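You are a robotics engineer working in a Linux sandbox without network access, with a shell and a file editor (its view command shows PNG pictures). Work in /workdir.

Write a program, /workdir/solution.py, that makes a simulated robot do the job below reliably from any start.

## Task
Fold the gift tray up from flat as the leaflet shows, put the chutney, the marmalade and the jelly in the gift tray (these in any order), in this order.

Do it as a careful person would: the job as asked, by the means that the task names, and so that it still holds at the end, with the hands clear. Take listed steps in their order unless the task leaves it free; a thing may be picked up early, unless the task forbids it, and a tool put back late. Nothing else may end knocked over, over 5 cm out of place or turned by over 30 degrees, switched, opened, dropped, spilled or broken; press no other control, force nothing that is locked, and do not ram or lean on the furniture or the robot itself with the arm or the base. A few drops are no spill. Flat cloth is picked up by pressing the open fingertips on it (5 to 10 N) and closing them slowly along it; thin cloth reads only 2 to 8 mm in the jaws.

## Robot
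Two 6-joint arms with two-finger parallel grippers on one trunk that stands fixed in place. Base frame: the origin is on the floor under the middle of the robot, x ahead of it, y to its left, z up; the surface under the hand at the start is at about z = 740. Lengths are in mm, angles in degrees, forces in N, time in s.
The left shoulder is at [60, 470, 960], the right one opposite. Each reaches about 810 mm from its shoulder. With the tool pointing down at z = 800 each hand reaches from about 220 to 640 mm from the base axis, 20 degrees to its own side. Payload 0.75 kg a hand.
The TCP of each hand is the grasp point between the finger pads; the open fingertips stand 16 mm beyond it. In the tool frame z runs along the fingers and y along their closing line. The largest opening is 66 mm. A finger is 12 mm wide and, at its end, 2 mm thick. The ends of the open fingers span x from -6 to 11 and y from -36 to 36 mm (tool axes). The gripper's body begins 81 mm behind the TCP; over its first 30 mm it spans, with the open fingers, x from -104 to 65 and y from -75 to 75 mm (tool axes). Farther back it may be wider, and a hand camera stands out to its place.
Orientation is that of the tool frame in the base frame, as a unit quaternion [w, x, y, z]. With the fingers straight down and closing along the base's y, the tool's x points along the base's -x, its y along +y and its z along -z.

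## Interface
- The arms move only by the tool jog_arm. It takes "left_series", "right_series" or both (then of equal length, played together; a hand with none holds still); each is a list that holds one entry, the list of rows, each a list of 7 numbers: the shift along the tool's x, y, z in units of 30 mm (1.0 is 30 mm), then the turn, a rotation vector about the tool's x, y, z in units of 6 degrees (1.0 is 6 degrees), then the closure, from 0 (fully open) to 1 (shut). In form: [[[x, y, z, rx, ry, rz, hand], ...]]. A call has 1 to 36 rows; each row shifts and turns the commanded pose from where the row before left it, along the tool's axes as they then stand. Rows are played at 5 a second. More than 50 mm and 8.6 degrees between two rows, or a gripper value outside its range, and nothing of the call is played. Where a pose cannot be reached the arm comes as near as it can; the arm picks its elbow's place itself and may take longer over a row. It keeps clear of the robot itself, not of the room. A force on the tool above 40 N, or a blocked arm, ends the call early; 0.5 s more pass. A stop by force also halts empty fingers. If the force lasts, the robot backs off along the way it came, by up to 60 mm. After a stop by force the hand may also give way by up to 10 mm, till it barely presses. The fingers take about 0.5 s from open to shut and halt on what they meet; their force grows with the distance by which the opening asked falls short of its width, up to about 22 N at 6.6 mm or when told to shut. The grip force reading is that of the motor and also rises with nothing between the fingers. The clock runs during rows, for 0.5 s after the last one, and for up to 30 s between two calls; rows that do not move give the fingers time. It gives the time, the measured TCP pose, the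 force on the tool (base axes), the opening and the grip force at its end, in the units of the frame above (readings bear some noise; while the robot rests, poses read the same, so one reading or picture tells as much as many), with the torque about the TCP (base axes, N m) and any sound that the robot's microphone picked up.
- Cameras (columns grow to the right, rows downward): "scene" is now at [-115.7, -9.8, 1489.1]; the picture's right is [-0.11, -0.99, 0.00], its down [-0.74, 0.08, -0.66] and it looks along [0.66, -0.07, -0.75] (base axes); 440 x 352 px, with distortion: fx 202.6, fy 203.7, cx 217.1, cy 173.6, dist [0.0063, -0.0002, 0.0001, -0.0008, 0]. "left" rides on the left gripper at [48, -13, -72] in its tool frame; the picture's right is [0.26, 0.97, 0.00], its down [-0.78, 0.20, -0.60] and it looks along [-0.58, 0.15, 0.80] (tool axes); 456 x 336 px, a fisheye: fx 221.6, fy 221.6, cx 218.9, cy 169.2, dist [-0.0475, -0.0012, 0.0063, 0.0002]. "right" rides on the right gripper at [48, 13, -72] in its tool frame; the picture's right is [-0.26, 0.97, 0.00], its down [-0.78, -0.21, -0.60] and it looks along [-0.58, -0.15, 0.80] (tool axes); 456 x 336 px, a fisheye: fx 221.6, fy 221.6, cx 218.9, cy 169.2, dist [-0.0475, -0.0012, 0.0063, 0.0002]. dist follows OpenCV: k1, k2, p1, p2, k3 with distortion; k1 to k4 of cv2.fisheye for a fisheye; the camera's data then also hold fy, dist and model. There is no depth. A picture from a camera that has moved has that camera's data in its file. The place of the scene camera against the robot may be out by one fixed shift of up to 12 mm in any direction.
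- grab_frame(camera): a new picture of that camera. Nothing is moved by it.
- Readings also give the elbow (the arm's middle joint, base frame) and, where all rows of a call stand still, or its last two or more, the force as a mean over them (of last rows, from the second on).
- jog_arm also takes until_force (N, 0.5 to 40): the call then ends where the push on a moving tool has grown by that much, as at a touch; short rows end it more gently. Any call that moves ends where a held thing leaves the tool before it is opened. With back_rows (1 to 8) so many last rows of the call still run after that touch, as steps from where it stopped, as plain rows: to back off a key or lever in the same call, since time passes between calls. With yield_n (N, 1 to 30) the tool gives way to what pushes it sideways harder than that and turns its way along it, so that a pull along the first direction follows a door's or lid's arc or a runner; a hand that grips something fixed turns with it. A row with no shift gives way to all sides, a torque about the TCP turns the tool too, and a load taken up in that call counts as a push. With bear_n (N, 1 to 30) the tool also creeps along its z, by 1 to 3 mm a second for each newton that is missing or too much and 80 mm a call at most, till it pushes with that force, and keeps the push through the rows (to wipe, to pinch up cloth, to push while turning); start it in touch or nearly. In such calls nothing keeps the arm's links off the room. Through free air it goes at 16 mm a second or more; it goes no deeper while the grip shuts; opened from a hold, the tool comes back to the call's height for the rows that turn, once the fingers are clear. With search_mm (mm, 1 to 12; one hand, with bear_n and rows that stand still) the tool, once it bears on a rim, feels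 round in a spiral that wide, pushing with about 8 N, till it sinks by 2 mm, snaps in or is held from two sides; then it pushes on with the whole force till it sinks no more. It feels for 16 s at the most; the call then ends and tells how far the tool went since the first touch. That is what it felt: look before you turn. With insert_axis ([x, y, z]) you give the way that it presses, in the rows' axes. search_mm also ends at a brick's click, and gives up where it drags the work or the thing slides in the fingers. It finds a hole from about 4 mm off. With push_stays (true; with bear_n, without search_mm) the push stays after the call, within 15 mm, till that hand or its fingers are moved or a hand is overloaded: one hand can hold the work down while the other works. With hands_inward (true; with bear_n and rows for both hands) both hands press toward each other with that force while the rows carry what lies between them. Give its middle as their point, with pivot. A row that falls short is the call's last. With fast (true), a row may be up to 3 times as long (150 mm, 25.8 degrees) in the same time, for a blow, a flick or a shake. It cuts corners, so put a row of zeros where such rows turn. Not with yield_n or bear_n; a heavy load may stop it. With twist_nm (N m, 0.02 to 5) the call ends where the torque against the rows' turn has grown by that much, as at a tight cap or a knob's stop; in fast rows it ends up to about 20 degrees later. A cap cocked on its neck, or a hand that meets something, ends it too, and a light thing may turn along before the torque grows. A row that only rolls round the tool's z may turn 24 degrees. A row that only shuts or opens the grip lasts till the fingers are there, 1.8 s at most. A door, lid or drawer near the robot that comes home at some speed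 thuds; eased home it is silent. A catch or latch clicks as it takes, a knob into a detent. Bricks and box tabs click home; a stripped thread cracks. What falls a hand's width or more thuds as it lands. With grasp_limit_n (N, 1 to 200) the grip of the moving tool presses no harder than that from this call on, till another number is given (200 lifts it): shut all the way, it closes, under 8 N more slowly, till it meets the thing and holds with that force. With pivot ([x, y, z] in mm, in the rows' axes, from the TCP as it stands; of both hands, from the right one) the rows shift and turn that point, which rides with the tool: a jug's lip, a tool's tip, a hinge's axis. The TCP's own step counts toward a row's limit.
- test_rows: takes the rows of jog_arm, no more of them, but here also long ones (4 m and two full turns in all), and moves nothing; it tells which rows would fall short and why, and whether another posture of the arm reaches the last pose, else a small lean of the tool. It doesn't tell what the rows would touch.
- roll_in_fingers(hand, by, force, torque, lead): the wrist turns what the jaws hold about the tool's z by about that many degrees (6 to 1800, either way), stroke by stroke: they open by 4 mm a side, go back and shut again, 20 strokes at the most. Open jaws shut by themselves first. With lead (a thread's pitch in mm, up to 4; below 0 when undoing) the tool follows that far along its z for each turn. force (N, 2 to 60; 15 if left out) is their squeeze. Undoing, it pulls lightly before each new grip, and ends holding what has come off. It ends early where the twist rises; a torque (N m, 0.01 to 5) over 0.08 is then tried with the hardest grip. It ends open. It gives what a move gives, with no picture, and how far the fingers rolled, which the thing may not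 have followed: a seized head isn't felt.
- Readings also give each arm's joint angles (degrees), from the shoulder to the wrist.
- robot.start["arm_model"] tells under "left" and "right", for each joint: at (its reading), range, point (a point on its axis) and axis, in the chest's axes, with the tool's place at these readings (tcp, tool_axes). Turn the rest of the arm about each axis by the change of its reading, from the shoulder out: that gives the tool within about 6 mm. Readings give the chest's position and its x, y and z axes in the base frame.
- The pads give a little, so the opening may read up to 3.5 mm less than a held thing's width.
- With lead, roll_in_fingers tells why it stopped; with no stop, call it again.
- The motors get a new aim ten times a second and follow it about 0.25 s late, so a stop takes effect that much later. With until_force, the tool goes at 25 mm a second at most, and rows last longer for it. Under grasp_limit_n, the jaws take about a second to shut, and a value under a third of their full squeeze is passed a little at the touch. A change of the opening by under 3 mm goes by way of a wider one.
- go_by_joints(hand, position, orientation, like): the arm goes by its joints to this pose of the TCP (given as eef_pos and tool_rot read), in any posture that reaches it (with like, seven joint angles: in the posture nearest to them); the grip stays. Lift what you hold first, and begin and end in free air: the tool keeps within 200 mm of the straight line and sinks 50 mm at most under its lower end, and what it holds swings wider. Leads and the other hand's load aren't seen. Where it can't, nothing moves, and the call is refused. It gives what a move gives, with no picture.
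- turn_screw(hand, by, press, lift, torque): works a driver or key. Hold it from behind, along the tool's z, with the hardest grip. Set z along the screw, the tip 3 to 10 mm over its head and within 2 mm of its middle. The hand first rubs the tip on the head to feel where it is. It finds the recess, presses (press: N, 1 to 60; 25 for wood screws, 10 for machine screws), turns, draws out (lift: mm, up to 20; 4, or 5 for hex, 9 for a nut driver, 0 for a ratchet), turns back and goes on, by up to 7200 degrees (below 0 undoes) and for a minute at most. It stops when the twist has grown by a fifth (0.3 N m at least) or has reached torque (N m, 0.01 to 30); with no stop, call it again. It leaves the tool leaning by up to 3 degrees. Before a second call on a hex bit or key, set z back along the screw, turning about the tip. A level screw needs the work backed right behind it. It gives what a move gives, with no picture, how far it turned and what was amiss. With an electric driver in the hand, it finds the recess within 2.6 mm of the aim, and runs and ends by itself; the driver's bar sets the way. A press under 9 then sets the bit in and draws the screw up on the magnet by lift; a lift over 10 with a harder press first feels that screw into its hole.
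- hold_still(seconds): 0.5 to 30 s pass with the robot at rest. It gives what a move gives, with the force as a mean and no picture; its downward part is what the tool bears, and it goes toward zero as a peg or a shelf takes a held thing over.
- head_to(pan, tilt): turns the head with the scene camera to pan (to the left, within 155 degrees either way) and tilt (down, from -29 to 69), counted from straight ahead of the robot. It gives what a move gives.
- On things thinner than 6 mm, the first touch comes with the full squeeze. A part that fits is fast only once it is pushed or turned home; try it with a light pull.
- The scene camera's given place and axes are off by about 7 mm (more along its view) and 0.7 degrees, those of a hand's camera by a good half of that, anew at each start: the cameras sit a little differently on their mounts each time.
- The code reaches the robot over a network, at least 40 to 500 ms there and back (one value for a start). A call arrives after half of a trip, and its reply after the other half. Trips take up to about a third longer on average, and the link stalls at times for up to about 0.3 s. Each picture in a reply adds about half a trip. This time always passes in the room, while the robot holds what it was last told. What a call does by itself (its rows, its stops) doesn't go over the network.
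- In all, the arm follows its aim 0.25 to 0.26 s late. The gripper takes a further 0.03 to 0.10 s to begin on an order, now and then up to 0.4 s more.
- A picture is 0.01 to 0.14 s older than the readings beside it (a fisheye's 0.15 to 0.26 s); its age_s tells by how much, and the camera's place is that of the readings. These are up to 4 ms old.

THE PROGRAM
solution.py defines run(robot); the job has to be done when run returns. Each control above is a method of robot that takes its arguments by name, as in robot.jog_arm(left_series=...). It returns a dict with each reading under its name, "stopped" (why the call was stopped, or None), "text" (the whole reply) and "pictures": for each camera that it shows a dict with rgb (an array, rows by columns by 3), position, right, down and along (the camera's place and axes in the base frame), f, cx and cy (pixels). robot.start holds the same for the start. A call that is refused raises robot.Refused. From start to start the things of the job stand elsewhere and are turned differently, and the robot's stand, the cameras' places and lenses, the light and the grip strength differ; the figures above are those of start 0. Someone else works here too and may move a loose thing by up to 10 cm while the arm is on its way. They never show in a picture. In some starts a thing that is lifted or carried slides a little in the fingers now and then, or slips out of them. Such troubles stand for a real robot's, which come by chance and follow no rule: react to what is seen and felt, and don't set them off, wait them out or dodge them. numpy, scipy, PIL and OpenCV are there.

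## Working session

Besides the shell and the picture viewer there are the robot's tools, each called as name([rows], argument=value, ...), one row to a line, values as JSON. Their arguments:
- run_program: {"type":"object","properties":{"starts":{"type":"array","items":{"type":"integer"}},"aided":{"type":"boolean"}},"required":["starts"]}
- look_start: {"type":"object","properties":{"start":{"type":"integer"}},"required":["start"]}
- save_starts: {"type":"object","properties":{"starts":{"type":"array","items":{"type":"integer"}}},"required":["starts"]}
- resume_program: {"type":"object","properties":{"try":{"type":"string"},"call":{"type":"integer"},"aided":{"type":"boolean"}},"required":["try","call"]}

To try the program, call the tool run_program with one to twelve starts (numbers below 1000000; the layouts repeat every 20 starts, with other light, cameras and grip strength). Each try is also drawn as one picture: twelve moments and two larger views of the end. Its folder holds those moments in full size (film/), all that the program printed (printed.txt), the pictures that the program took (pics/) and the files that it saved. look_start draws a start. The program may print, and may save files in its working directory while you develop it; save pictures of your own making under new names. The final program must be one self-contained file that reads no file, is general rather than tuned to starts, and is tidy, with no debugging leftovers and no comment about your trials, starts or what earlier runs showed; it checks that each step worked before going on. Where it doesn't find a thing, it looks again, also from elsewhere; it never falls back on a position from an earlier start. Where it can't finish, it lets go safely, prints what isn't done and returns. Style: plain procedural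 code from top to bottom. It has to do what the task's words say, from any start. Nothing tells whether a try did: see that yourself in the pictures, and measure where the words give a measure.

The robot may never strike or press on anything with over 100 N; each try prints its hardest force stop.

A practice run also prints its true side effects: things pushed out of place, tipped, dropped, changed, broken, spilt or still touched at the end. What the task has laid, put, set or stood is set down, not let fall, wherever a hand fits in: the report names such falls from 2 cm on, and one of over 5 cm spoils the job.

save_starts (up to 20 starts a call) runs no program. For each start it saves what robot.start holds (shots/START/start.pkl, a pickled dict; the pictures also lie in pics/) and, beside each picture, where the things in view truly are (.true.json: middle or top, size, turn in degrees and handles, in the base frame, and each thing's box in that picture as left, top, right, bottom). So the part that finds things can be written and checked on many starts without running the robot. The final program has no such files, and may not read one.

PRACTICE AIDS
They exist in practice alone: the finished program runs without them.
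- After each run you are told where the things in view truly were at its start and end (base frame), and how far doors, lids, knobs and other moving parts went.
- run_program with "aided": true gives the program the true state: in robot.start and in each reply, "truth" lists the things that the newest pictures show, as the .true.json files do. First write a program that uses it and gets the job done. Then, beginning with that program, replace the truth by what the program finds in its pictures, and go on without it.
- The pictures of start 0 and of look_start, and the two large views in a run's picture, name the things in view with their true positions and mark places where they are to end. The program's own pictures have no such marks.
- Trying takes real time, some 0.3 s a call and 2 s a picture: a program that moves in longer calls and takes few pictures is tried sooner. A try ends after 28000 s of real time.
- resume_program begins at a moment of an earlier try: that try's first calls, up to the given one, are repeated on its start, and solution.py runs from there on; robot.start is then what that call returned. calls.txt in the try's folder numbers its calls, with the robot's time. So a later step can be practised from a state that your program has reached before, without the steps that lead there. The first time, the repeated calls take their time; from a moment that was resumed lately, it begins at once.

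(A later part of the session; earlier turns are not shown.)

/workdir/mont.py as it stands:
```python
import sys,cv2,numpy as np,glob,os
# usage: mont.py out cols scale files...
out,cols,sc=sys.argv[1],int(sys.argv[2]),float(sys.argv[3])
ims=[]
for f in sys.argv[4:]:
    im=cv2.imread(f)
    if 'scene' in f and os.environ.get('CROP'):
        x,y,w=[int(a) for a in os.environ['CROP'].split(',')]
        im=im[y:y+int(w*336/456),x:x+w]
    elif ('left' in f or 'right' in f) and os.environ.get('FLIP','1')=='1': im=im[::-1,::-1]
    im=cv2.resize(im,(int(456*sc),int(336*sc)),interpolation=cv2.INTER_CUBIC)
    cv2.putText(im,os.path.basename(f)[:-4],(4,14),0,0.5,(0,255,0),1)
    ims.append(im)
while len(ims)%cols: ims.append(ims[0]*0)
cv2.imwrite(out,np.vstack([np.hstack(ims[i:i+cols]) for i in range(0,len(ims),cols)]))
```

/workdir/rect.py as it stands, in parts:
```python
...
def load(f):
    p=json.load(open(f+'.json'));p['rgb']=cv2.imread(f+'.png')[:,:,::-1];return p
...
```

run_program(starts=[7], aided=true)

```text
start 7: the program crashed; ended at 18 s after 11 calls; force stops 1, the hardest at 40 N; side effects: none; picture: runs/010_start7/film.png
truly, at the start (base frame, mm): gift tray middle [373.0, -82.0, 741.0], turned -87.0 degrees; chutney middle [445.0, 258.0, 771.0], turned -23.0 degrees; gift tray inside top [377.0, -82.0, 743.0], turned -87.0 degrees; marmalade middle [546.0, -201.0, 771.0], turned 76.0 degrees; jelly middle [421.0, -435.0, 771.0], turned 110.0 degrees; gift tray right inner wall middle [384.0, -276.0, 741.0], turned to -0.0 degrees (shut 90.0, open 0.0); gift tray right wall top middle [383.0, -251.0, 741.0], turned to -0.0 degrees (shut 90.0, open 0.0); gift tray right back ear middle [461.0, -220.0, 741.0], turned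 to -0.0 degrees (shut 90.0, open 0.0); gift tray right outer wall middle [381.0, -225.0, 741.0], turned to 0.0 degrees (shut 90.0, open 0.0); gift tray left wall top middle [362.0, 87.0, 741.0], turned to -0.0 degrees (shut 90.0, open 0.0); gift tray left inner wall middle [361.0, 113.0, 741.0], turned to -0.0 degrees (shut 90.0, open 0.0); gift tray left outer wall middle [364.0, 61.0, 741.0], turned to 0.0 degrees (shut 90.0, open 0.0); gift tray left front ear middle [284.0, 56.0, 741.0], turned to -0.0 degrees (shut 90.0, open 0.0); gift tray right front ear middle [301.0, -229.0, 741.0], turned to 0.0 degrees (shut 90.0, open 0.0); gift tray left back ear middle [444.0, 66.0, 741.0], turned to 0.0 degrees (shut 90.0, open 0.0); gift tray front wall middle [291.0, -87.0, 741.0], turned to -0.0 degrees (shut 90.0, open 0.0)
truly, at the end (base frame, mm): gift tray middle [373.0, -82.0, 741.0], turned -86.0 degrees; chutney middle [445.0, 258.0, 771.0], turned -23.0 degrees; gift tray inside top [377.0, -82.0, 743.0], turned -86.0 degrees; marmalade middle [546.0, -201.0, 771.0], turned 76.0 degrees; jelly middle [421.0, -435.0, 771.0], turned 110.0 degrees; gift tray left front ear middle [284.0, 55.0, 742.0], turned to 0.4 degrees (shut 90.0, open 0.0); gift tray left outer wall middle [364.0, 61.0, 742.0], turned to 0.5 degrees (shut 90.0, open 0.0); gift tray left wall top middle [363.0, 87.0, 742.0], turned to -0.0 degrees (shut 90.0, open 0.0); gift tray front wall middle [292.0, -87.0, 742.0], turned to 0.2 degrees (shut 90.0, open 0.0); gift tray left inner wall middle [361.0, 112.0, 742.0], turned to -0.0 degrees (shut 90.0, open 0.0); gift tray back wall middle [455.0, -77.0, 742.0], turned to 0.1 degrees (shut 90.0, open 0.0); gift tray left back ear middle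 [445.0, 66.0, 742.0], turned to 0.0 degrees (shut 90.0, open 0.0); gift tray right outer wall middle [382.0, -225.0, 742.0], turned to 0.0 degrees (shut 90.0, open 0.0); gift tray right front ear middle [302.0, -230.0, 742.0], turned to 0.0 degrees (shut 90.0, open 0.0); gift tray right back ear middle [462.0, -220.0, 742.0], turned to 0.0 degrees (shut 90.0, open 0.0); gift tray right wall top middle [384.0, -251.0, 742.0], turned to -0.0 degrees (shut 90.0, open 0.0)
truly, parts that move: gift tray right inner wall turns from 90 (shut) to 0 (open) degrees: -0 at the start, -0 to -0 on the way, -0 at the end; gift tray right wall top turns from 90 (shut) to 0 (open) degrees: -0 at the start, -0 to -0 on the way, -0 at the end; gift tray right back ear turns from 90 (shut) to 0 (open) degrees: -0 at the start, -0 to -0 on the way, 0 at the end; gift tray right outer wall turns from 90 (shut) to 0 (open) degrees: 0 at the start, 0 to 0 on the way, 0 at the end; gift tray left wall top turns from 90 (shut) to 0 (open) degrees: -0 at the start, -0 to -0 on the way, -0 at the end; gift tray left inner wall turns from 90 (shut) to 0 (open) degrees: -0 at the start, -0 to -0 on the way, -0 at the end; gift tray left outer wall turns from 90 (shut) to 0 (open) degrees: 0 at the start, 0 to 0.5 on the way, 0.5 at the end; gift tray left front ear turns from 90 (shut) to 0 (open) degrees: -0 at the start, -0 to 0.4 on the way, 0.4 at the end
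Traceback (most recent call last):
  File "solution.py", line 531, in run
    wedge("left", -76, 117.3, 51.5, 8, 3, 3, 0)
    ~~~~~^^^^^^^^^^^^^^^^^^^^^^^^^^^^^^^^^^^^^^
  File "solution.py", line 521, in wedge
    move(hand, to(P(np.sqrt(r ** 2 - z * z), z), push=F * f, rows=3)); brief("rise %d %s" % (z, world["axes"].T @ (true_pose(hand)[0] - off - world["origin"])), hand)
    ~~~~^^^^^^^^^^^^^^^^^^^^^^^^^^^^^^^^^^^^^^^^^^^^^^^^^^^^^^^^^^^^^
  File "solution.py", line 175, in move
    move_both({hand: legs}, **options)
    ~~~~~~~~~^^^^^^^^^^^^^^^^^^^^^^^^^
  File "solution.py", line 171, in move_both
    raise Trouble(reply["stopped"])
<run_path>.Trouble: stopped in row 3 (right hand): the force on the tool passed its limit at 40 N (the readings are from after the stop); the commanded pose is now the measured one
```

```bash
cd /workdir; d=$(ls -d runs/* | tail -1); sed 's/shift.*tips//' $d/log.txt; CROP=130,120,170 python3 mont.py v/a.png 4 0.9 $(ls $d/pics/*.png | tail -n 8)
```

```text
  look 1 right  [-11.7  11.9  19. ] [-11.7  11.9  19. ]
#4 hold [-11  21   5] w0.0 g26 | [373 -81 741] y3 t0 | 
== lean 8 F 3 down 3
  look 2 left  [-76.7 104.9  23.3] [-76.4 170.6  16.4]
#7 push [-76 140   7] w66.1 g0 | [373 -80 741] y3 t0 | 
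  look 3 left  [-76.6 108.    9.3] [-76.4 173.5   1. ]
   !! 8 ['stops so far: 1, the hardest at 40 N', 'stopped in row 3 (right hand): the force on the tool passed its limit at 40 N (the readings are from after the stop); the commanded pose is now the measured one']
```

View /workdir/v/a.png

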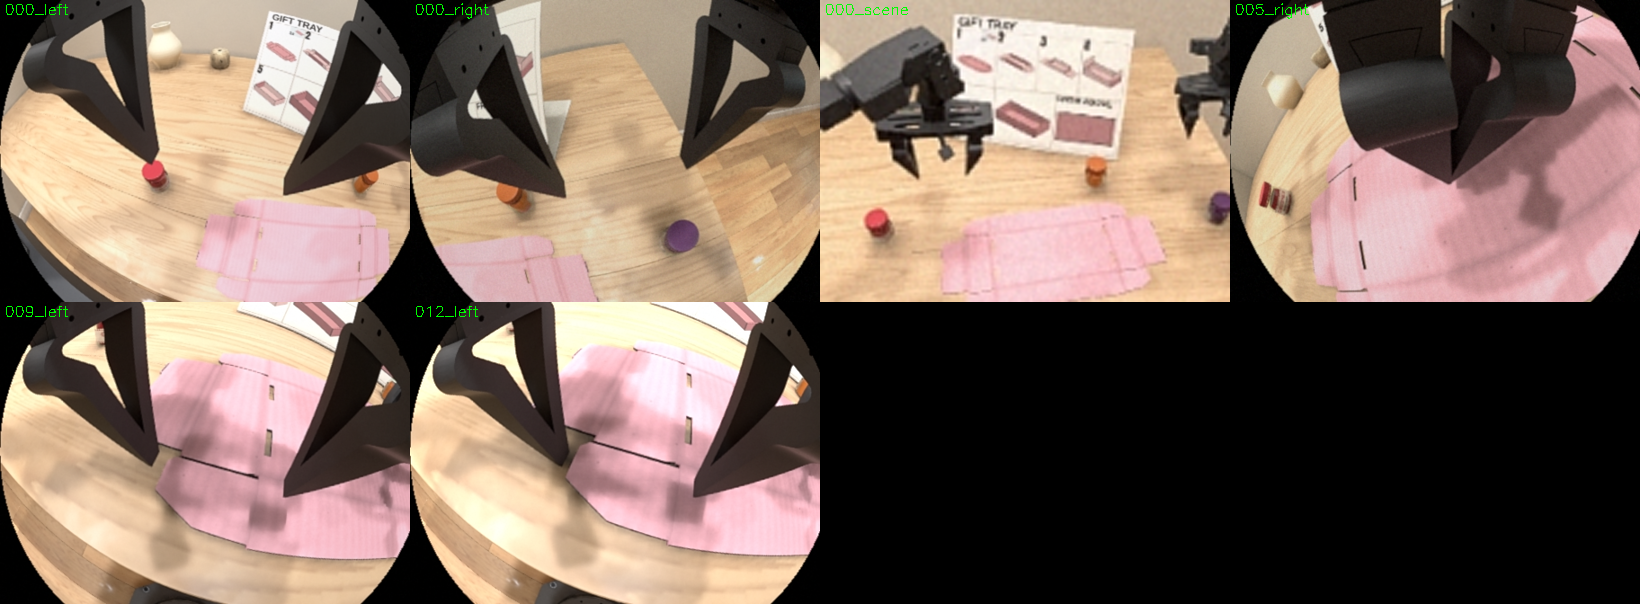

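```bash
cd /workdir && ls && cat mk.sh && cat src/a_kin.py src/b_move.py
```

```text
fing.py
fing2.py
geo.py
mk.sh
mont.py
pics
rect.py
runs
shots
solution.py
src
start0
sysid.py
sysid2.py
top.py
v
cat src/a_kin.py src/b_move.py src/c_cam.py src/d_model.py src/e_look.py src/x_dev.py src/x_look.py src/$1.py > solution.py
import cv2
import numpy as np
from scipy.spatial.transform import Rotation

HANDS = ("left", "right")
SIDE = {"left": 1, "right": -1}
OTHER = {"left": "right", "right": "left"}
TIP = np.array([4.3, 0.0, 16.0])
UP = np.array([0.0, 0.0, 1.0])
DOWN = np.diag([-1.0, 1.0, -1.0])
UPPER_ARM = np.array([59.55, 0.0, 300.0])
FOREARM = 300.0
WRIST_TO_TIP = TIP + [0, 0, 199.75]


def vec(*values):
    return np.array(values, float)


def unit(v):
    return np.asarray(v, float) / max(np.linalg.norm(v), 1e-9)


def rot(axis, degrees):
    """Rotation about the x, y or z axis."""
    c, s = np.cos(np.radians(degrees)), np.sin(np.radians(degrees))
    if axis == "x":
        return np.array([[1, 0, 0], [0, c, -s], [0, s, c]])
    if axis == "y":
        return np.array([[c, 0, s], [0, 1, 0], [-s, 0, c]])
    return np.array([[c, -s, 0], [s, c, 0], [0, 0, 1]])


def from_rotvec(v):
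    return cv2.Rodrigues(np.asarray(v, float))[0]


def to_rotvec(R):
    return Rotation.from_matrix(R).as_rotvec()


def shoulder(hand):
    return vec(60, 470 * SIDE[hand], 960)


def forward(hand, q):
    """Fingertip place, tool axes, joint points and joint axes at these joint angles."""
    R0 = rot("z", q[0])
    R2 = R0 @ rot("y", q[1] + q[2] - 90)
    R3 = R2 @ rot("x", q[3])
    R = R3 @ rot("y", q[4]) @ rot("x", q[5]) @ rot("y", 90)
    base = shoulder(hand)
    elbow = base + R0 @ rot("y", q[1]) @ UPPER_ARM
    wrist = elbow + FOREARM * R2[:, 0]
    points = np.array([base, base, elbow, wrist, wrist, wrist])
    axes = np.array([UP, R0[:, 1], R0[:, 1], R2[:, 0], R3[:, 1], R[:, 2]])
    return wrist + R @ WRIST_TO_TIP, R, points, axes


def inverse(hand, tip, R):
    """Joint angles (elbow up) that bring the fingertips to this pose."""
    w = tip - R @ WRIST_TO_TIP - shoulder(hand)
    upper = np.linalg.norm(UPPER_ARM)
    d = min(np.linalg.norm(w), upper + FOREARM - 0.5)
    kink = np.degrees(np.arctan2(UPPER_ARM[0], UPPER_ARM[2]))
    rise = np.degrees(np.arctan2(w[2], np.hypot(w[0], w[1])))
    a = np.degrees(np.arccos((upper ** 2 + d ** 2 - FOREARM ** 2) / (2 * upper * d)))
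    b = np.degrees(np.arccos((FOREARM ** 2 + d ** 2 - upper ** 2) / (2 * FOREARM * d)))
    q0 = np.degrees(np.arctan2(w[1], w[0]))
    q1 = 90 - kink - rise - a
    q2 = 90 + b - rise - q1
    M = (rot("z", q0) @ rot("y", q1 + q2 - 90)).T @ R @ rot("y", -90)
    wrist = [np.arctan2(M[1, 0], -M[2, 0]), np.arccos(np.clip(M[0, 0], -1, 1)), np.arctan2(M[0, 1], M[0, 2])]
    return np.r_[q0, q1, q2, np.degrees(wrist)]


def joint_torques(hand, q, force):
    """Joint torques (N m) of a force at the fingertips."""
    tip, _, points, axes = forward(hand, q)
    return np.cross(axes, tip - points) @ force / 1000


STIFFNESS = vec(0.75, 4.6, 3.9, 1.36, 0.65, 0.18)
FRICTION = {"left": vec(0.31, 0.68, 0.56, 0.2, 0.2, 0.36), "right": vec(0.27, 0.84, 0.58, 0.2, 0.2, 0.34)}
SAG = vec(0, 0.15, 0.2, 0.7, 0.5, 0)

world = {}
arms = {}


class Trouble(Exception):
    """A step of the job did not work."""


def note(reply):
    world["reply"] = reply
    return reply


def reading(hand):
    """Fingertip pose as the motors read it."""
    w, x, y, z = world["reply"][hand + "_tool_rot"]
    R = Rotation.from_quat([x, y, z, w]).as_matrix()
    return np.array(world["reply"][hand + "_eef_pos"], float) + R @ TIP, R


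def sag(hand, q):
    _, R, points, axes = forward(hand, q)
    links = [(0.8, 0.3 * points[1] + 0.7 * points[2], 1), (0.75, (points[2] + points[3]) / 2, 2),
             (0.85, points[3] + 90 * R[:, 2] - 12 * R[:, 0], 5)]
    return SAG * sum(mass * 0.00981 * np.cross(axes, at - points)[:, 2] * (np.arange(6) <= last)
                     for mass, at, last in links)


def start_arms():
    for hand in HANDS:
        tip, R = reading(hand)
        q = inverse(hand, tip, R)
        arms[hand] = {"command": forward(hand, q + sag(hand, q))[:2], "goal": (tip, R), "q": q, "way": np.zeros(6),
                      "bias": np.zeros(6), "gap": 66.0, "push": np.zeros(3), "shift": np.zeros(3), "twist": np.eye(3)}
        tip, R = arms[hand]["command"]
        x, y, z, w = Rotation.from_matrix(R).as_quat()
        note(world["robot"].go_by_joints(hand=hand, position=(tip - R @ TIP).tolist(), orientation=[w, x, y, z]))


def true_pose(hand):
    tip, R = reading(hand)
    return tip + arms[hand]["shift"], arms[hand]["twist"] @ R


def row_for(hand, tip, R, gap, push):
    arm = arms[hand]
    q = inverse(hand, tip - arm["shift"], arm["twist"].T @ R)
    arm["way"] = np.clip(arm["way"] + (q - arm["q"]) / 0.05, -1, 1)
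    aim = q + sag(hand, q) + FRICTION[hand] * arm["way"] + arm["bias"] + joint_torques(hand, q, push) / STIFFNESS
    old_tip, old_R = arm["command"]
    new_tip, new_R = forward(hand, aim)[:2]
    arm.update(q=q, goal=(tip, R), gap=gap, push=push, command=(new_tip, new_R))
    shift = old_R.T @ (new_tip - new_R @ TIP - old_tip + old_R @ TIP)
    return np.r_[shift / 30, np.degrees(to_rotvec(old_R.T @ new_R)) / 6, np.clip(1 - gap / 66, 0, 1)].tolist()


def to(tip=None, R=None, gap=None, push=None, step=30.0, rows=1):
    """One leg of a path; what is left out stays as it is."""
    return {"tip": tip, "R": R, "gap": gap, "push": push, "step": step, "rows": rows}


def waypoints(hand, legs):
    tip, R = arms[hand]["goal"]
    gap, push = arms[hand]["gap"], arms[hand]["push"]
    points = []
    for leg in legs:
        tip1, R1, gap1, push1 = [old if leg[key] is None else leg[key]
                                 for key, old in (("tip", tip), ("R", R), ("gap", gap), ("push", push))]
        turn = to_rotvec(R.T @ R1)
        n = int(np.ceil(max(leg["rows"], np.linalg.norm(tip1 - tip) / leg["step"], np.degrees(np.linalg.norm(turn)) / 5.5)))
        for t in np.arange(1, n + 1) / n:
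            points.append((tip + t * (tip1 - tip), R @ from_rotvec(t * turn), gap + t * (gap1 - gap), push + t * (push1 - push)))
        tip, R, gap, push = tip1, R1, gap1, push1
    return points


def move_both(paths, **options):
    points = {hand: waypoints(hand, legs) for hand, legs in paths.items()}
    n = max(len(p) for p in points.values())
    for first in range(0, n, 36):
        series = {hand + "_series": [[row_for(hand, *p[min(i, len(p) - 1)]) for i in range(first, min(n, first + 36))]]
                  for hand, p in points.items()}
        reply = note(world["robot"].jog_arm(**series, **options))
        if reply["stopped"]:
            raise Trouble(reply["stopped"])


def move(hand, *legs, **options):
    move_both({hand: legs}, **options)


def settle(hand, within=1.0, tries=3):
    """Trim the command till the readings show the fingertips at their goal."""
    arm = arms[hand]
    for _ in range(tries):
        if np.linalg.norm(true_pose(hand)[0] - arm["goal"][0]) < within:
            return
        q = inverse(hand, *reading(hand))
        lag = inverse(hand, *arm["command"]) - q - sag(hand, q) - FRICTION[hand] * arm["way"]
        arm["bias"] = np.clip(arm["bias"] + 0.7 * (lag - arm["bias"]), -0.7, 0.7)
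        arm["q"] = q
        move(hand, to(rows=2))
```

```bash
cd /workdir && cat src/c_cam.py src/d_model.py src/e_look.py src/x_dev.py src/x_look.py src/e3.py
```

```text
def camera_of(picture):
    axes = np.array([picture["right"], picture["down"], picture["along"]], float).T
    return np.array(picture["position"], float), Rotation.from_matrix(axes).as_matrix()


def to_pixels(picture, points):
    """Pixels of points given in the camera's axes."""
    k = picture["dist"]
    x, y, z = np.moveaxis(points, -1, 0)
    if picture["model"] == "fisheye":
        r = np.maximum(np.hypot(x, y), 1e-9)
        t = np.minimum(np.arctan2(r, z), 1.9)
        scale = t * (1 + k[0] * t ** 2 + k[1] * t ** 4 + k[2] * t ** 6 + k[3] * t ** 8) / r
        u, v = x * scale, y * scale
    else:
        x, y = x / np.maximum(z, 1), y / np.maximum(z, 1)
        r2 = np.minimum(x * x + y * y, 6)
        scale = 1 + k[0] * r2 + k[1] * r2 ** 2 + k[4] * r2 ** 3
        u = x * scale + 2 * k[2] * x * y + k[3] * (r2 + 2 * x * x)
        v = y * scale + 2 * k[3] * x * y + k[2] * (r2 + 2 * y * y)
    return np.stack([picture["f"] * u + picture["cx"], picture["fy"] * v + picture["cy"]], -1)


def project(picture, camera, points):
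    return to_pixels(picture, (np.asarray(points, float) - camera[0]) @ camera[1])


def rays(picture, pixels):
    """Unit rays of pixels, in the camera's axes."""
    K = np.array([[picture["f"], 0, picture["cx"]], [0, picture["fy"], picture["cy"]], [0, 0, 1]], float)
    undistort = cv2.fisheye.undistortPoints if picture["model"] == "fisheye" else cv2.undistortPoints
    flat = undistort(np.array(pixels, float).reshape(-1, 1, 2), K, np.array(picture["dist"], float)).reshape(-1, 2)
    d = np.c_[flat, np.ones(len(flat))]
    return d / np.linalg.norm(d, axis=1, keepdims=True)


def sample(image, pixels):
    pixels = np.asarray(pixels, np.float32)
    flat = pixels if pixels.ndim == 3 else pixels[None]
    values = cv2.remap(image, flat[..., 0], flat[..., 1], cv2.INTER_LINEAR)
    return values if pixels.ndim == 3 else values[0]


# The tray's axes: x across it, away from the robot; y along it, to the left; z up from the table.
HALF_WIDTH, HALF_LENGTH, EAR_CREASE = 59.0, 120.8, 117.3
WALL, RIM, INNER, CARD = 45.0, 6.8, 44.0, 1.6
SIGNS = (-1, 1)
CREASES = ([("wall", sx) for sx in SIGNS] + [("ear", sx, sy) for sx in SIGNS for sy in SIGNS]
           + [(name, sy) for sy in SIGNS for name in ("outer", "rim", "inner")])
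SHAPES = {"floor": [(-59, -120.8), (59, -120.8), (59, 120.8), (-59, 120.8)],
          "wall": [(0, -117.3), (45, -117.3), (45, 117.3), (0, 117.3)],
          "ear": [(0, 3), (48, 3), (51.5, 6.5), (51.5, 26), (29, 41.5), (0, 43.5)],
          "outer": [(0, -60), (45, -60), (45, 60), (0, 60)],
          "rim": [(0, -57), (6.8, -57), (6.8, 57), (0, 57)],
          "inner": [(0, -57), (44, -57), (44, 57), (0, 57)]}


def panels(angles):
    """Origin, outward axis and axis along the crease of the floor and of each crease's panel."""
    found = {("floor",): (vec(0, 0, CARD / 2), vec(1, 0, 0), vec(0, 1, 0))}
    a = dict(zip(CREASES, np.radians(angles)))
    for sx in SIGNS:
        c, s = np.cos(a["wall", sx]), np.sin(a["wall", sx])
        origin, rise, inward = vec(sx * HALF_WIDTH, 0, CARD / 2), vec(sx * c, 0, s), vec(-sx * s, 0, c)
        found["wall", sx] = origin, rise, vec(0, 1, 0)
        for sy in SIGNS:
            out = vec(0, sy, 0) * np.cos(a["ear", sx, sy]) + inward * np.sin(a["ear", sx, sy])
            found["ear", sx, sy] = origin + vec(0, sy * EAR_CREASE, 0), out, rise
    for sy in SIGNS:
        origin, turned = vec(0, sy * HALF_LENGTH, CARD / 2), 0.0
        for name, length in (("outer", WALL), ("rim", RIM), ("inner", INNER)):
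            turned += a[name, sy]
            out = vec(0, sy * np.cos(turned), np.sin(turned))
            found[name, sy] = origin, out, vec(1, 0, 0)
            origin = origin + length * out
    return np.array([found[key] for key in [("floor",)] + CREASES])


def edge_marks():
    """Points along the panels' edges: panel number, place on the panel, outward normal."""
    marks = []
    for number, key in enumerate([("floor",)] + CREASES):
        shape = np.array(SHAPES[key[0]], float)
        for a, b in zip(shape, np.roll(shape, -1, 0)):
            n = int(np.linalg.norm(b - a) / 4.5)
            d = unit(b - a)
            marks += [(number, *(a + (b - a) * (i + 0.5) / n), d[1], -d[0]) for i in range(n)]
    return np.array(marks)


MARKS = edge_marks()


def corners(angles):
    return [frame[0] + np.array(SHAPES[key[0]]) @ frame[1:] for frame, key in zip(panels(angles), [("floor",)] + CREASES)]


def silhouette(picture, camera, angles):
    mask = np.zeros(picture["rgb"].shape[:2], np.uint8)
    t = np.linspace(0, 1, 12, endpoint=False)[None, :, None]
    for shape in corners(angles):
        ring = (shape[:, None] * (1 - t) + np.roll(shape, -1, 0)[:, None] * t).reshape(-1, 3)
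        cv2.fillPoly(mask, [np.round(project(picture, camera, ring) * 8).astype(np.int32)], 1, shift=3)
    return mask


def colours(picture):
    """Per pixel: how pink it is (wood 0, card about 1), and whether it is bright enough to tell."""
    if "pink" not in picture:
        r, g, b = cv2.split(cv2.GaussianBlur(picture["rgb"].astype(np.float32), (0, 0), 0.8))
        light = (r + g + b) / 3
        pink = (0.8 * r + 1.2 * b - 2 * g) / (3 * light + 15)
        picture["light"] = light / np.percentile(light, 85)
        picture["pink"] = (pink + 0.035) / 0.14
    return picture["pink"], picture["light"]


def outline_matches(picture, camera, angles, reach):
    """Where the card's outline is seen near where the model puts it."""
    pink, light = colours(picture)
    frames = panels(angles)[MARKS[:, 0].astype(int)]
    points = frames[:, 0] + MARKS[:, 1:2] * frames[:, 1] + MARKS[:, 2:3] * frames[:, 2]
    pixels = project(picture, camera, points)
    along = project(picture, camera, points + 0.5 * (MARKS[:, 3:4] * frames[:, 2] - MARKS[:, 4:5] * frames[:, 1])) - pixels
    normals = along[:, ::-1] * [1, -1] / np.maximum(np.linalg.norm(along, axis=1, keepdims=True), 1e-6)
    outward = project(picture, camera, points + 0.5 * (MARKS[:, 3:4] * frames[:, 1] + MARKS[:, 4:5] * frames[:, 2])) - pixels
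    normals *= np.where(np.sum(normals * outward, 1) < 0, -1, 1)[:, None]
    lifted = project(picture, camera, points + CARD / 2 * np.cross(frames[:, 1], frames[:, 2])) - pixels
    face = np.sign(np.sum(lifted * normals, 1))
    pixels = pixels + face[:, None] * lifted
    mask = silhouette(picture, camera, angles).astype(np.float32)
    free = (sample(mask, pixels + 2.5 * normals) < 0.2) & (sample(mask, pixels + 5 * normals) < 0.2)
    free &= sample(mask, pixels + 2.5 * normals + 8 * outward) < 0.2
    steps = np.arange(-reach - 4, reach + 5)
    lines = pixels[:, None] + steps[None, :, None] * normals[:, None]
    profile = sample(np.clip(pink, 0, 0.9), lines)
    darkest = cv2.erode(sample(light, lines), np.ones((1, 9), np.uint8))
    drop = cv2.filter2D(profile, -1, vec(0.2, 0.4, 0.4, 0, -0.4, -0.4, -0.2)[None])
    score = np.where((darkest > 0.36) & (np.abs(steps) <= reach), drop * (1 - 0.3 * np.abs(steps) / reach), 0)
    best = np.clip(np.argmax(score, 1), 1, len(steps) - 2)
    before, peak, after = [drop[np.arange(len(best)), best + i] for i in (-1, 0, 1)]
    offset = steps[best] + np.clip(0.5 * (after - before) / np.maximum(2 * peak - before - after, 1e-3), -1, 1)
    seen = free & (score.max(1) > 0.25)
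    visible = free & (darkest[:, reach + 4] > 0.36)
    return {"marks": MARKS[seen], "face": face[seen], "normals": normals[seen], "visible": MARKS[visible | seen, 0].astype(int),
            "pixels": (pixels + offset[:, None] * normals)[seen]}


def outline_errors(picture, camera, angles, found):
    marks = found["marks"]
    frames = panels(angles)[marks[:, 0].astype(int)]
    points = (frames[:, 0] + marks[:, 1:2] * frames[:, 1] + marks[:, 2:3] * frames[:, 2]
              + CARD / 2 * found["face"][:, None] * np.cross(frames[:, 1], frames[:, 2]))
    return np.sum((project(picture, camera, points) - found["pixels"]) * found["normals"], 1)


def fit_outline(picture, camera, angles, doubt, reaches=(24, 16, 10, 6, 4, 3, 3)):
    """Camera pose (tray axes) and crease angles that lay the model on the picture; doubt: how far each may be off."""
    def unpack(x):
        x = x * doubt
        return (camera[0] + x[:3], from_rotvec(np.radians(x[3:6])) @ camera[1]), angles + x[6:]

    x = np.zeros(len(doubt))
    for reach in reaches:
        found = outline_matches(picture, *unpack(x), reach)
        for _ in range(3):
            error = outline_errors(picture, *unpack(x), found)
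            J = np.array([(outline_errors(picture, *unpack(x + 0.01 * e), found) - error) / 0.01 if d else 0 * error
                          for e, d in zip(np.eye(len(x)), doubt)]).T
            weight = 1 / (1 + (error / (0.25 * reach)) ** 2) / (0.5 * reach) ** 2
            H = J.T @ (J * weight[:, None]) + np.eye(len(x))
            x = x - np.linalg.solve(H, J.T @ (weight * error) + x)
    good = np.abs(outline_errors(picture, *unpack(x), found)) < 1.5
    return {"camera": unpack(x)[0], "angles": unpack(x)[1], "good": good.sum(), "share": good.sum() / max(len(found["visible"]), 1),
            "doubt": doubt * np.sqrt(np.diag(np.linalg.inv(H))), "found": found}


FINGER_EDGE = np.array([[-16.7, 33, -60.2], [-5, 33, 0], [4.9, 32.7, 0], [13.7, 52, -43.2]])


def calibrate_camera(hand, picture):
    """The camera's pose on the gripper, from where the open fingers show in its picture."""
    tip, R = reading(hand)
    place, axes = camera_of(picture)
    camera = (R.T @ (place - tip), R.T @ axes)
    points, ways = [], []
    for sy in SIGNS:
        edge = FINGER_EDGE * [1, sy, 1]
        for a, b, n in zip(edge, edge[1:], (20, 8, 20)):
            points += [a + (b - a) * (i + 1) / (n + 1) for i in range(n)]
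            ways += [sy * unit(b - a)] * n
    points = np.array(points)
    along = project(picture, camera, points + ways) - project(picture, camera, points)
    normals = along[:, ::-1] * [1, -1] / np.linalg.norm(along, axis=1, keepdims=True)
    best = np.zeros(3)
    for step, blur in ((2, 3), (0.6, 1.5), (0.15, 0.8)):
        light = cv2.GaussianBlur(np.clip(colours(picture)[1], 0.25, 0.7), (0, 0), blur)
        shifts = best + step * np.mgrid[-6:7, -6:7, -6:7].reshape(3, -1).T
        pixels = project(picture, camera, points - shifts[:, None])
        contrast = sample(light, pixels + (blur + 0.7) * normals) - sample(light, pixels - (blur + 0.7) * normals)
        best = shifts[np.argmax(contrast.mean(1))]
    arms[hand]["camera"] = (camera[0] + best, camera[1])


def at(x, y, z):
    return world["origin"] + world["axes"] @ vec(x, y, z)


def facing(spin, lean_x=0.0, lean_y=0.0):
    """Tool axes: spun about the vertical, the body leaning toward the tray's x and y."""
    return world["axes"] @ rot("y", lean_x) @ rot("x", -lean_y) @ rot("z", spin) @ DOWN


# ---- dev helpers
import pickle, time
np.set_printoptions(precision=1, suppress=True, linewidth=200)
LOG = open("log.txt", "w")
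def log(*a):
    print(*a, file=LOG, flush=True)

def truth_str(r):
    T = {t["name"]: t for t in r.get("truth", [])}
    s = ""
    if "gift tray" in T:
        g = T["gift tray"]
        s += "tray %s y%.0f t%s | " % (np.array(g["centre"]).astype(int), g["yaw"] % 180 - 90, g.get("tilt"))
        world["flip"] = np.sin(np.radians(g["yaw"])) < 0
    f = world.get("flip", False)
    N, F, L, R = ("front", "back", "left", "right") if f else ("back", "front", "right", "left")
    def a(n):
        t = T.get("gift tray " + n)
        return "%.0f" % t["now"] if t else "?"
    s += "N %s F %s" % (a(N + " wall"), a(F + " wall"))
    for k, e in (("L", L), ("R", R)):
        s += " | %s ears %s %s end %s %s %s" % (k, a(f"{e} {N} ear"), a(f"{e} {F} ear"), a(e + " outer wall"), a(e + " wall top"), a(e + " inner wall"))
    return s.replace("-0 ", "0 ")

_note = note
def note(reply):
    _note(reply)
    world["calls"] = world.get("calls", 0) + 1
    extra = reply["text"].split("head pan, tilt")[-1].split("\n")[1:]
    extra += [l for l in reply["text"].split("\n") if "sound" in l or "heard" in l]
    if extra: log("   !!", world["calls"], extra)
    return reply

def state(tag, *hands):
    r = world["reply"]
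    s = ""
    for h in hands:
        p, R = true_pose(h)
        s += " %s %s w%.1f f%s" % (h[0], world["axes"].T @ (p - world["origin"]), r[h + "_width"], (world["axes"].T @ np.array(r[h + "_force"])).round().astype(int))
    log("#%d %s%s  %s" % (world.get("calls", 0), tag, s, truth_str(r)))

def snap(*cams, tag=""):
    for c in cams:
        g = world["robot"].grab_frame(camera=c)
        n = world["snaps"] = world.get("snaps", 0) + 1
        pickle.dump({"pic": g["pictures"][c], "truth": g.get("truth"), "cam": c, "reply": {k: v for k, v in world["reply"].items() if k != "pictures"}}, open("snap_%03d_%s.pkl" % (n, c), "wb"))
        log("  snap", n, c, tag, truth_str(g))

def truth_frame(r):
    T = {t["name"]: t for t in r["truth"]}
    g = T["gift tray"]
    world["origin"] = vec(g["centre"][0], g["centre"][1], 740)
    world["axes"] = rot("z", g["yaw"] % 180 - 90)

def true_angles(r):
    T = {t["name"]: t for t in r.get("truth", [])}
    truth_str(r)
    N, F, L, R = ("front", "back", "left", "right") if world["flip"] else ("back", "front", "right", "left")
    A = world.setdefault("angles", np.zeros(12))
    for i, k in enumerate(CREASES):
        if k[0] == "wall": n = (N if k[1] < 0 else F) + " wall"
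        elif k[0] == "ear": n = (R if k[2] < 0 else L) + " " + (N if k[1] < 0 else F) + " ear"
        else: n = (R if k[1] < 0 else L) + {"outer": " outer wall", "rim": " wall top", "inner": " inner wall"}[k[0]]
        if "gift tray " + n in T: A[i] = T["gift tray " + n]["now"]
    return A

def look(hand, apply=True):
    arm = arms[hand]
    g = world["robot"].grab_frame(camera=hand)
    picture = g["pictures"][hand]
    n = world["snaps"] = world.get("snaps", 0) + 1
    truth_frame(g)
    tip, R = true_pose(hand)
    A, o = world["axes"], world["origin"]
    cam = (A.T @ (tip + R @ arm["camera"][0] - o), A.T @ R @ arm["camera"][1])
    pickle.dump({"pic": picture, "truth": g.get("truth"), "cam": hand, "mount": arm["camera"], "angles": true_angles(g), "reply": {k: v for k, v in world["reply"].items() if k != "pictures"}}, open("snap_%03d_%s.pkl" % (n, hand), "wb"))
    F = fit_outline(picture, cam, true_angles(g), np.r_[10, 10, 8, 3, 3, 3, np.zeros(12)])
    R1 = A @ F["camera"][1] @ arm["camera"][1].T
    tip1 = o + A @ F["camera"][0] - R1 @ arm["camera"][0]
    t0, R0 = reading(hand)
    w = world["reply"][hand + "_width"] / 2
    log("  look", n, hand, "shift", tip1 - t0, "twist", np.degrees(to_rotvec(R1 @ R0.T)), F["good"], "%.2f" % F["share"], "tips", A.T @ (tip1 - w * R1[:, 1] - o), A.T @ (tip1 + w * R1[:, 1] - o))
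    if apply:
        gt, gR = arm["goal"]
        arm["goal"] = (gt - arm["shift"] + tip1 - t0, R1 @ R0.T @ arm["twist"].T @ gR)
        arm["shift"], arm["twist"] = tip1 - t0, R1 @ R0.T

def begin(robot):
    world["robot"] = robot
    _note(robot.start)
    truth_frame(robot.start)
    cams = {}
    for h in HANDS:
        arms[h] = {}
        calibrate_camera(h, robot.start["pictures"][h]); cams[h] = arms[h]["camera"]
    start_arms()
    for h in HANDS: arms[h]["camera"] = cams[h]

def brief(tag, hand):
    r = world["reply"]
    p, R = true_pose(hand)
    T = {t["name"]: t for t in r["truth"]}.get("gift tray", {})
    log("#%d %s %s w%.1f g%.0f | %s y%.0f t%s |" % (world["calls"], tag, (world["axes"].T @ (p - world["origin"])).round().astype(int), r[hand + "_width"], r[hand + "_finger_force"], np.array(T.get("centre", [0]), int), T.get("yaw", 0) % 180 - 90, T.get("tilt")),
        " ".join("%s=%.0f" % (n, a) for n, a in zip("N F nr nl fr fl Ro Rr Ri Lo Lr Li".split(), true_angles(r)) if abs(a) > 1))

def wedge(hand, x, y0, r, lean, F, down, over):
    R = facing(0, 0, lean)
    off = -33 * R[:, 1]
    P = lambda y, z: at(x, y0 + y, z) + off
    log("== lean", lean, "F", F, "down", down)
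    move(hand, to(P(r + 10, 50), R, 66, push=0 * UP, step=20), to(P(r + 8, 15), step=8), to(rows=2))
    look(hand)
    move(hand, to(P(r + 4, 4), R, step=4)); settle(hand, 1.5, 2)
    f = -world["axes"][:, 1]
    move(hand, to(P(r + 4, -2), step=2), to(push=-down * UP, rows=2), to(P(r, -2), push=-down * UP + (F + 0.5 * down) * f, rows=8)); brief("push", hand)
    look(hand, False)
    for z in (4, 9, 15, 22, 30) + ((40, 50, 60) if r > 60 else ()):
        move(hand, to(P(np.sqrt(r ** 2 - z * z), z), push=F * f, rows=3)); brief("rise %d %s" % (z, world["axes"].T @ (true_pose(hand)[0] - off - world["origin"])), hand)
    look(hand, False)
    move(hand, to(P(r + 15, z), push=0 * UP, rows=4), to(P(r + 15, 80))); brief("off", hand)
    note(world["robot"].hold_still(seconds=10)); brief("wait", hand)

def run(robot):
    begin(robot)
    move_both({"right": [to(at(-15, 20, 80), facing(0, 0, -30), 0), to(at(-15, 20, 15), step=15)], "left": [to(at(0, 200, 150), facing(0))]})
    look("right")
    move("right", to(at(-15, 20, 2), step=3), to(push=vec(0, 0, -18), rows=4)); brief("hold", "right")
    wedge("left", -76, 117.3, 51.5, 8, 3, 3, 0)
    wedge("left", 0, 120.8, 96, 8, 3, 3, 0)
    snap("left", "right", "scene")
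```

View /workdir/start0/pics/000_scene.png

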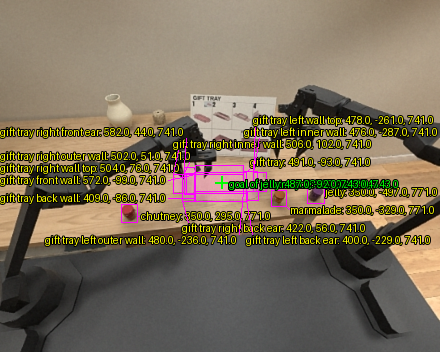

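```bash
cd /workdir && ls v runs runs/010_start7 && cat runs/010_start7/log.txt | cut -c1-220 && python3 -c "
import json
T=json.load(open('shots/18/pics/000_scene.true.json'))
for t in (T if isinstance(T,list) else T.get('things',T)): print(t)
" | cut -c1-330
```

```text
runs:
002_start12
003_start0
004_start0
004_start16
004_start8
005_start18
006_start18
007_start18
008_start18
009_start18
010_start7

runs/010_start7:
calls.txt
film
film.png
log.txt
pics
printed.txt
snap_001_right.pkl
snap_002_left.pkl
snap_003_left.pkl
solution.py

v:
a.png
a12.png
a9.png
all.png
b.png
s0_left.png
s0_right.png
s0_scene.png
  look 1 right shift [ 4.  -8.8  4.3] twist [ 1.3  0.4 -0.9] 70 0.92 tips [-11.7  11.9  19. ] [-11.7  11.9  19. ]
#4 hold [-11  21   5] w0.0 g26 | [373 -81 741] y3 t0 | 
== lean 8 F 3 down 3
  look 2 left shift [ 0.3 -4.7  1.4] twist [ 2.  -0.9 -0.3] 96 0.88 tips [-76.7 104.9  23.3] [-76.4 170.6  16.4]
#7 push [-76 140   7] w66.1 g0 | [373 -80 741] y3 t0 | 
  look 3 left shift [-0.3 -3.6 -0.7] twist [ 2.1 -1.3 -0.5] 87 0.87 tips [-76.6 108.    9.3] [-76.4 173.5   1. ]
   !! 8 ['stops so far: 1, the hardest at 40 N', 'stopped in row 3 (right hand): the force on the tool passed its limit at 40 N (the readings are from after the stop); the commanded pose is now the measured one']
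{'name': 'gift tray', 'centre': [411.0, -17.0, 741.0], 'size': [241.0, 118.0, 3.0], 'yaw': 106.0, 'tilt': 0, 'foot_top_z': [740.0, 743.0], 'box': [166, 136, 224, 174]}
{'name': 'chutney', 'centre': [375.0, 279.0, 771.0], 'size': [47.0, 47.0, 62.0], 'yaw': -169.0, 'tilt': 0, 'foot_top_z': [740.0, 802.0], 'box': [119, 159, 135, 174]}
{'name': 'gift tray inside', 'top': [407.0, -19.0, 743.0], 'size': [197.0, 91.0], 'yaw': 106.0}
{'name': 'marmalade', 'centre': [282.0, -239.0, 771.0], 'size': [47.0, 47.0, 62.0], 'yaw': -169.0, 'tilt': 0, 'foot_top_z': [740.0, 802.0], 'box': [243, 157, 255, 173]}
{'name': 'jelly', 'centre': [401.0, -389.0, 771.0], 'size': [47.0, 47.0, 62.0], 'yaw': -66.0, 'tilt': 0, 'foot_top_z': [740.0, 802.0], 'box': [266, 131, 279, 148]}
{'name': 'gift tray right outer wall', 'centre': [371.0, 120.0, 741.0], 'moves': 'turns', 'axis': [0.96, 0.28, 0.0], 'pivot': [377.0, 99.0, 741.0], 'now': 0.0, 'shut_open': [90.0, 0.0], 'box': [157, 154, 175, 178]}
{'name': 'gift tray right wall top', 'centre': [364.0, 145.0, 741.0], 'moves': 'turns', 'axis': [0.96, 0.28, 0.0], 'pivot': [365.0, 142.0, 741.0], 'now': -0.0, 'shut_open': [90.0, 0.0], 'box': [157, 158, 165, 178]}
{'name': 'gift tray right back ear', 'centre': [294.0, 97.0, 741.0], 'handles': [[292.0, 119.0, 741.0]], 'moves': 'turns', 'axis': [0.96, 0.28, 0.0], 'pivot': [299.0, 72.0, 741.0], 'now': -0.0, 'shut_open': [90.0, 0.0], 'box': [165, 174, 179, 183]}
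{'name': 'gift tray right inner wall', 'centre': [356.0, 169.0, 741.0], 'handles': [[352.0, 183.0, 741.0]], 'moves': 'turns', 'axis': [0.96, 0.28, 0.0], 'pivot': [363.0, 148.0, 741.0], 'now': -0.0, 'shut_open': [90.0, 0.0], 'box': [147, 159, 164, 182]}
{'name': 'gift tray right front ear', 'centre': [448.0, 142.0, 741.0], 'handles': [[438.0, 162.0, 741.0]], 'moves': 'turns', 'axis': [0.96, 0.28, 0.0], 'pivot': [457.0, 118.0, 741.0], 'now': 0.0, 'shut_open': [90.0, 0.0], 'box': [154, 148, 167, 157]}
{'name': 'gift tray left back ear', 'centre': [374.0, -177.0, 741.0], 'handles': [[384.0, -197.0, 741.0]], 'moves': 'turns', 'axis': [-0.96, -0.28, 0.0], 'pivot': [365.0, -153.0, 741.0], 'now': 0.0, 'shut_open': [90.0, 0.0], 'box': [224, 150, 236, 161]}
{'name': 'gift tray back wall', 'centre': [332.0, -40.0, 741.0], 'moves': 'turns', 'axis': [-0.28, 0.96, 0.0], 'pivot': [354.0, -34.0, 741.0], 'now': -0.0, 'shut_open': [90.0, 0.0], 'box': [176, 153, 228, 182]}
{'name': 'gift tray left inner wall', 'centre': [465.0, -204.0, 741.0], 'handles': [[469.0, -218.0, 741.0]], 'moves': 'turns', 'axis': [-0.96, -0.28, 0.0], 'pivot': [459.0, -183.0, 741.0], 'now': -0.0, 'shut_open': [90.0, 0.0], 'box': [222, 131, 240, 149]}
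{'name': 'gift tray left wall top', 'centre': [458.0, -180.0, 741.0], 'moves': 'turns', 'axis': [-0.96, -0.28, 0.0], 'pivot': [457.0, -177.0, 741.0], 'now': -0.0, 'shut_open': [90.0, 0.0], 'box': [221, 133, 232, 149]}
{'name': 'gift tray left outer wall', 'centre': [451.0, -155.0, 741.0], 'moves': 'turns', 'axis': [-0.96, -0.28, 0.0], 'pivot': [445.0, -133.0, 741.0], 'now': 0.0, 'shut_open': [90.0, 0.0], 'box': [213, 133, 232, 153]}
{'name': 'gift tray front wall', 'centre': [489.0, 5.0, 741.0], 'moves': 'turns', 'axis': [0.28, -0.96, 0.0], 'pivot': [467.0, -1.0, 741.0], 'now': -0.0, 'shut_open': [90.0, 0.0], 'box': [164, 131, 211, 154]}
```

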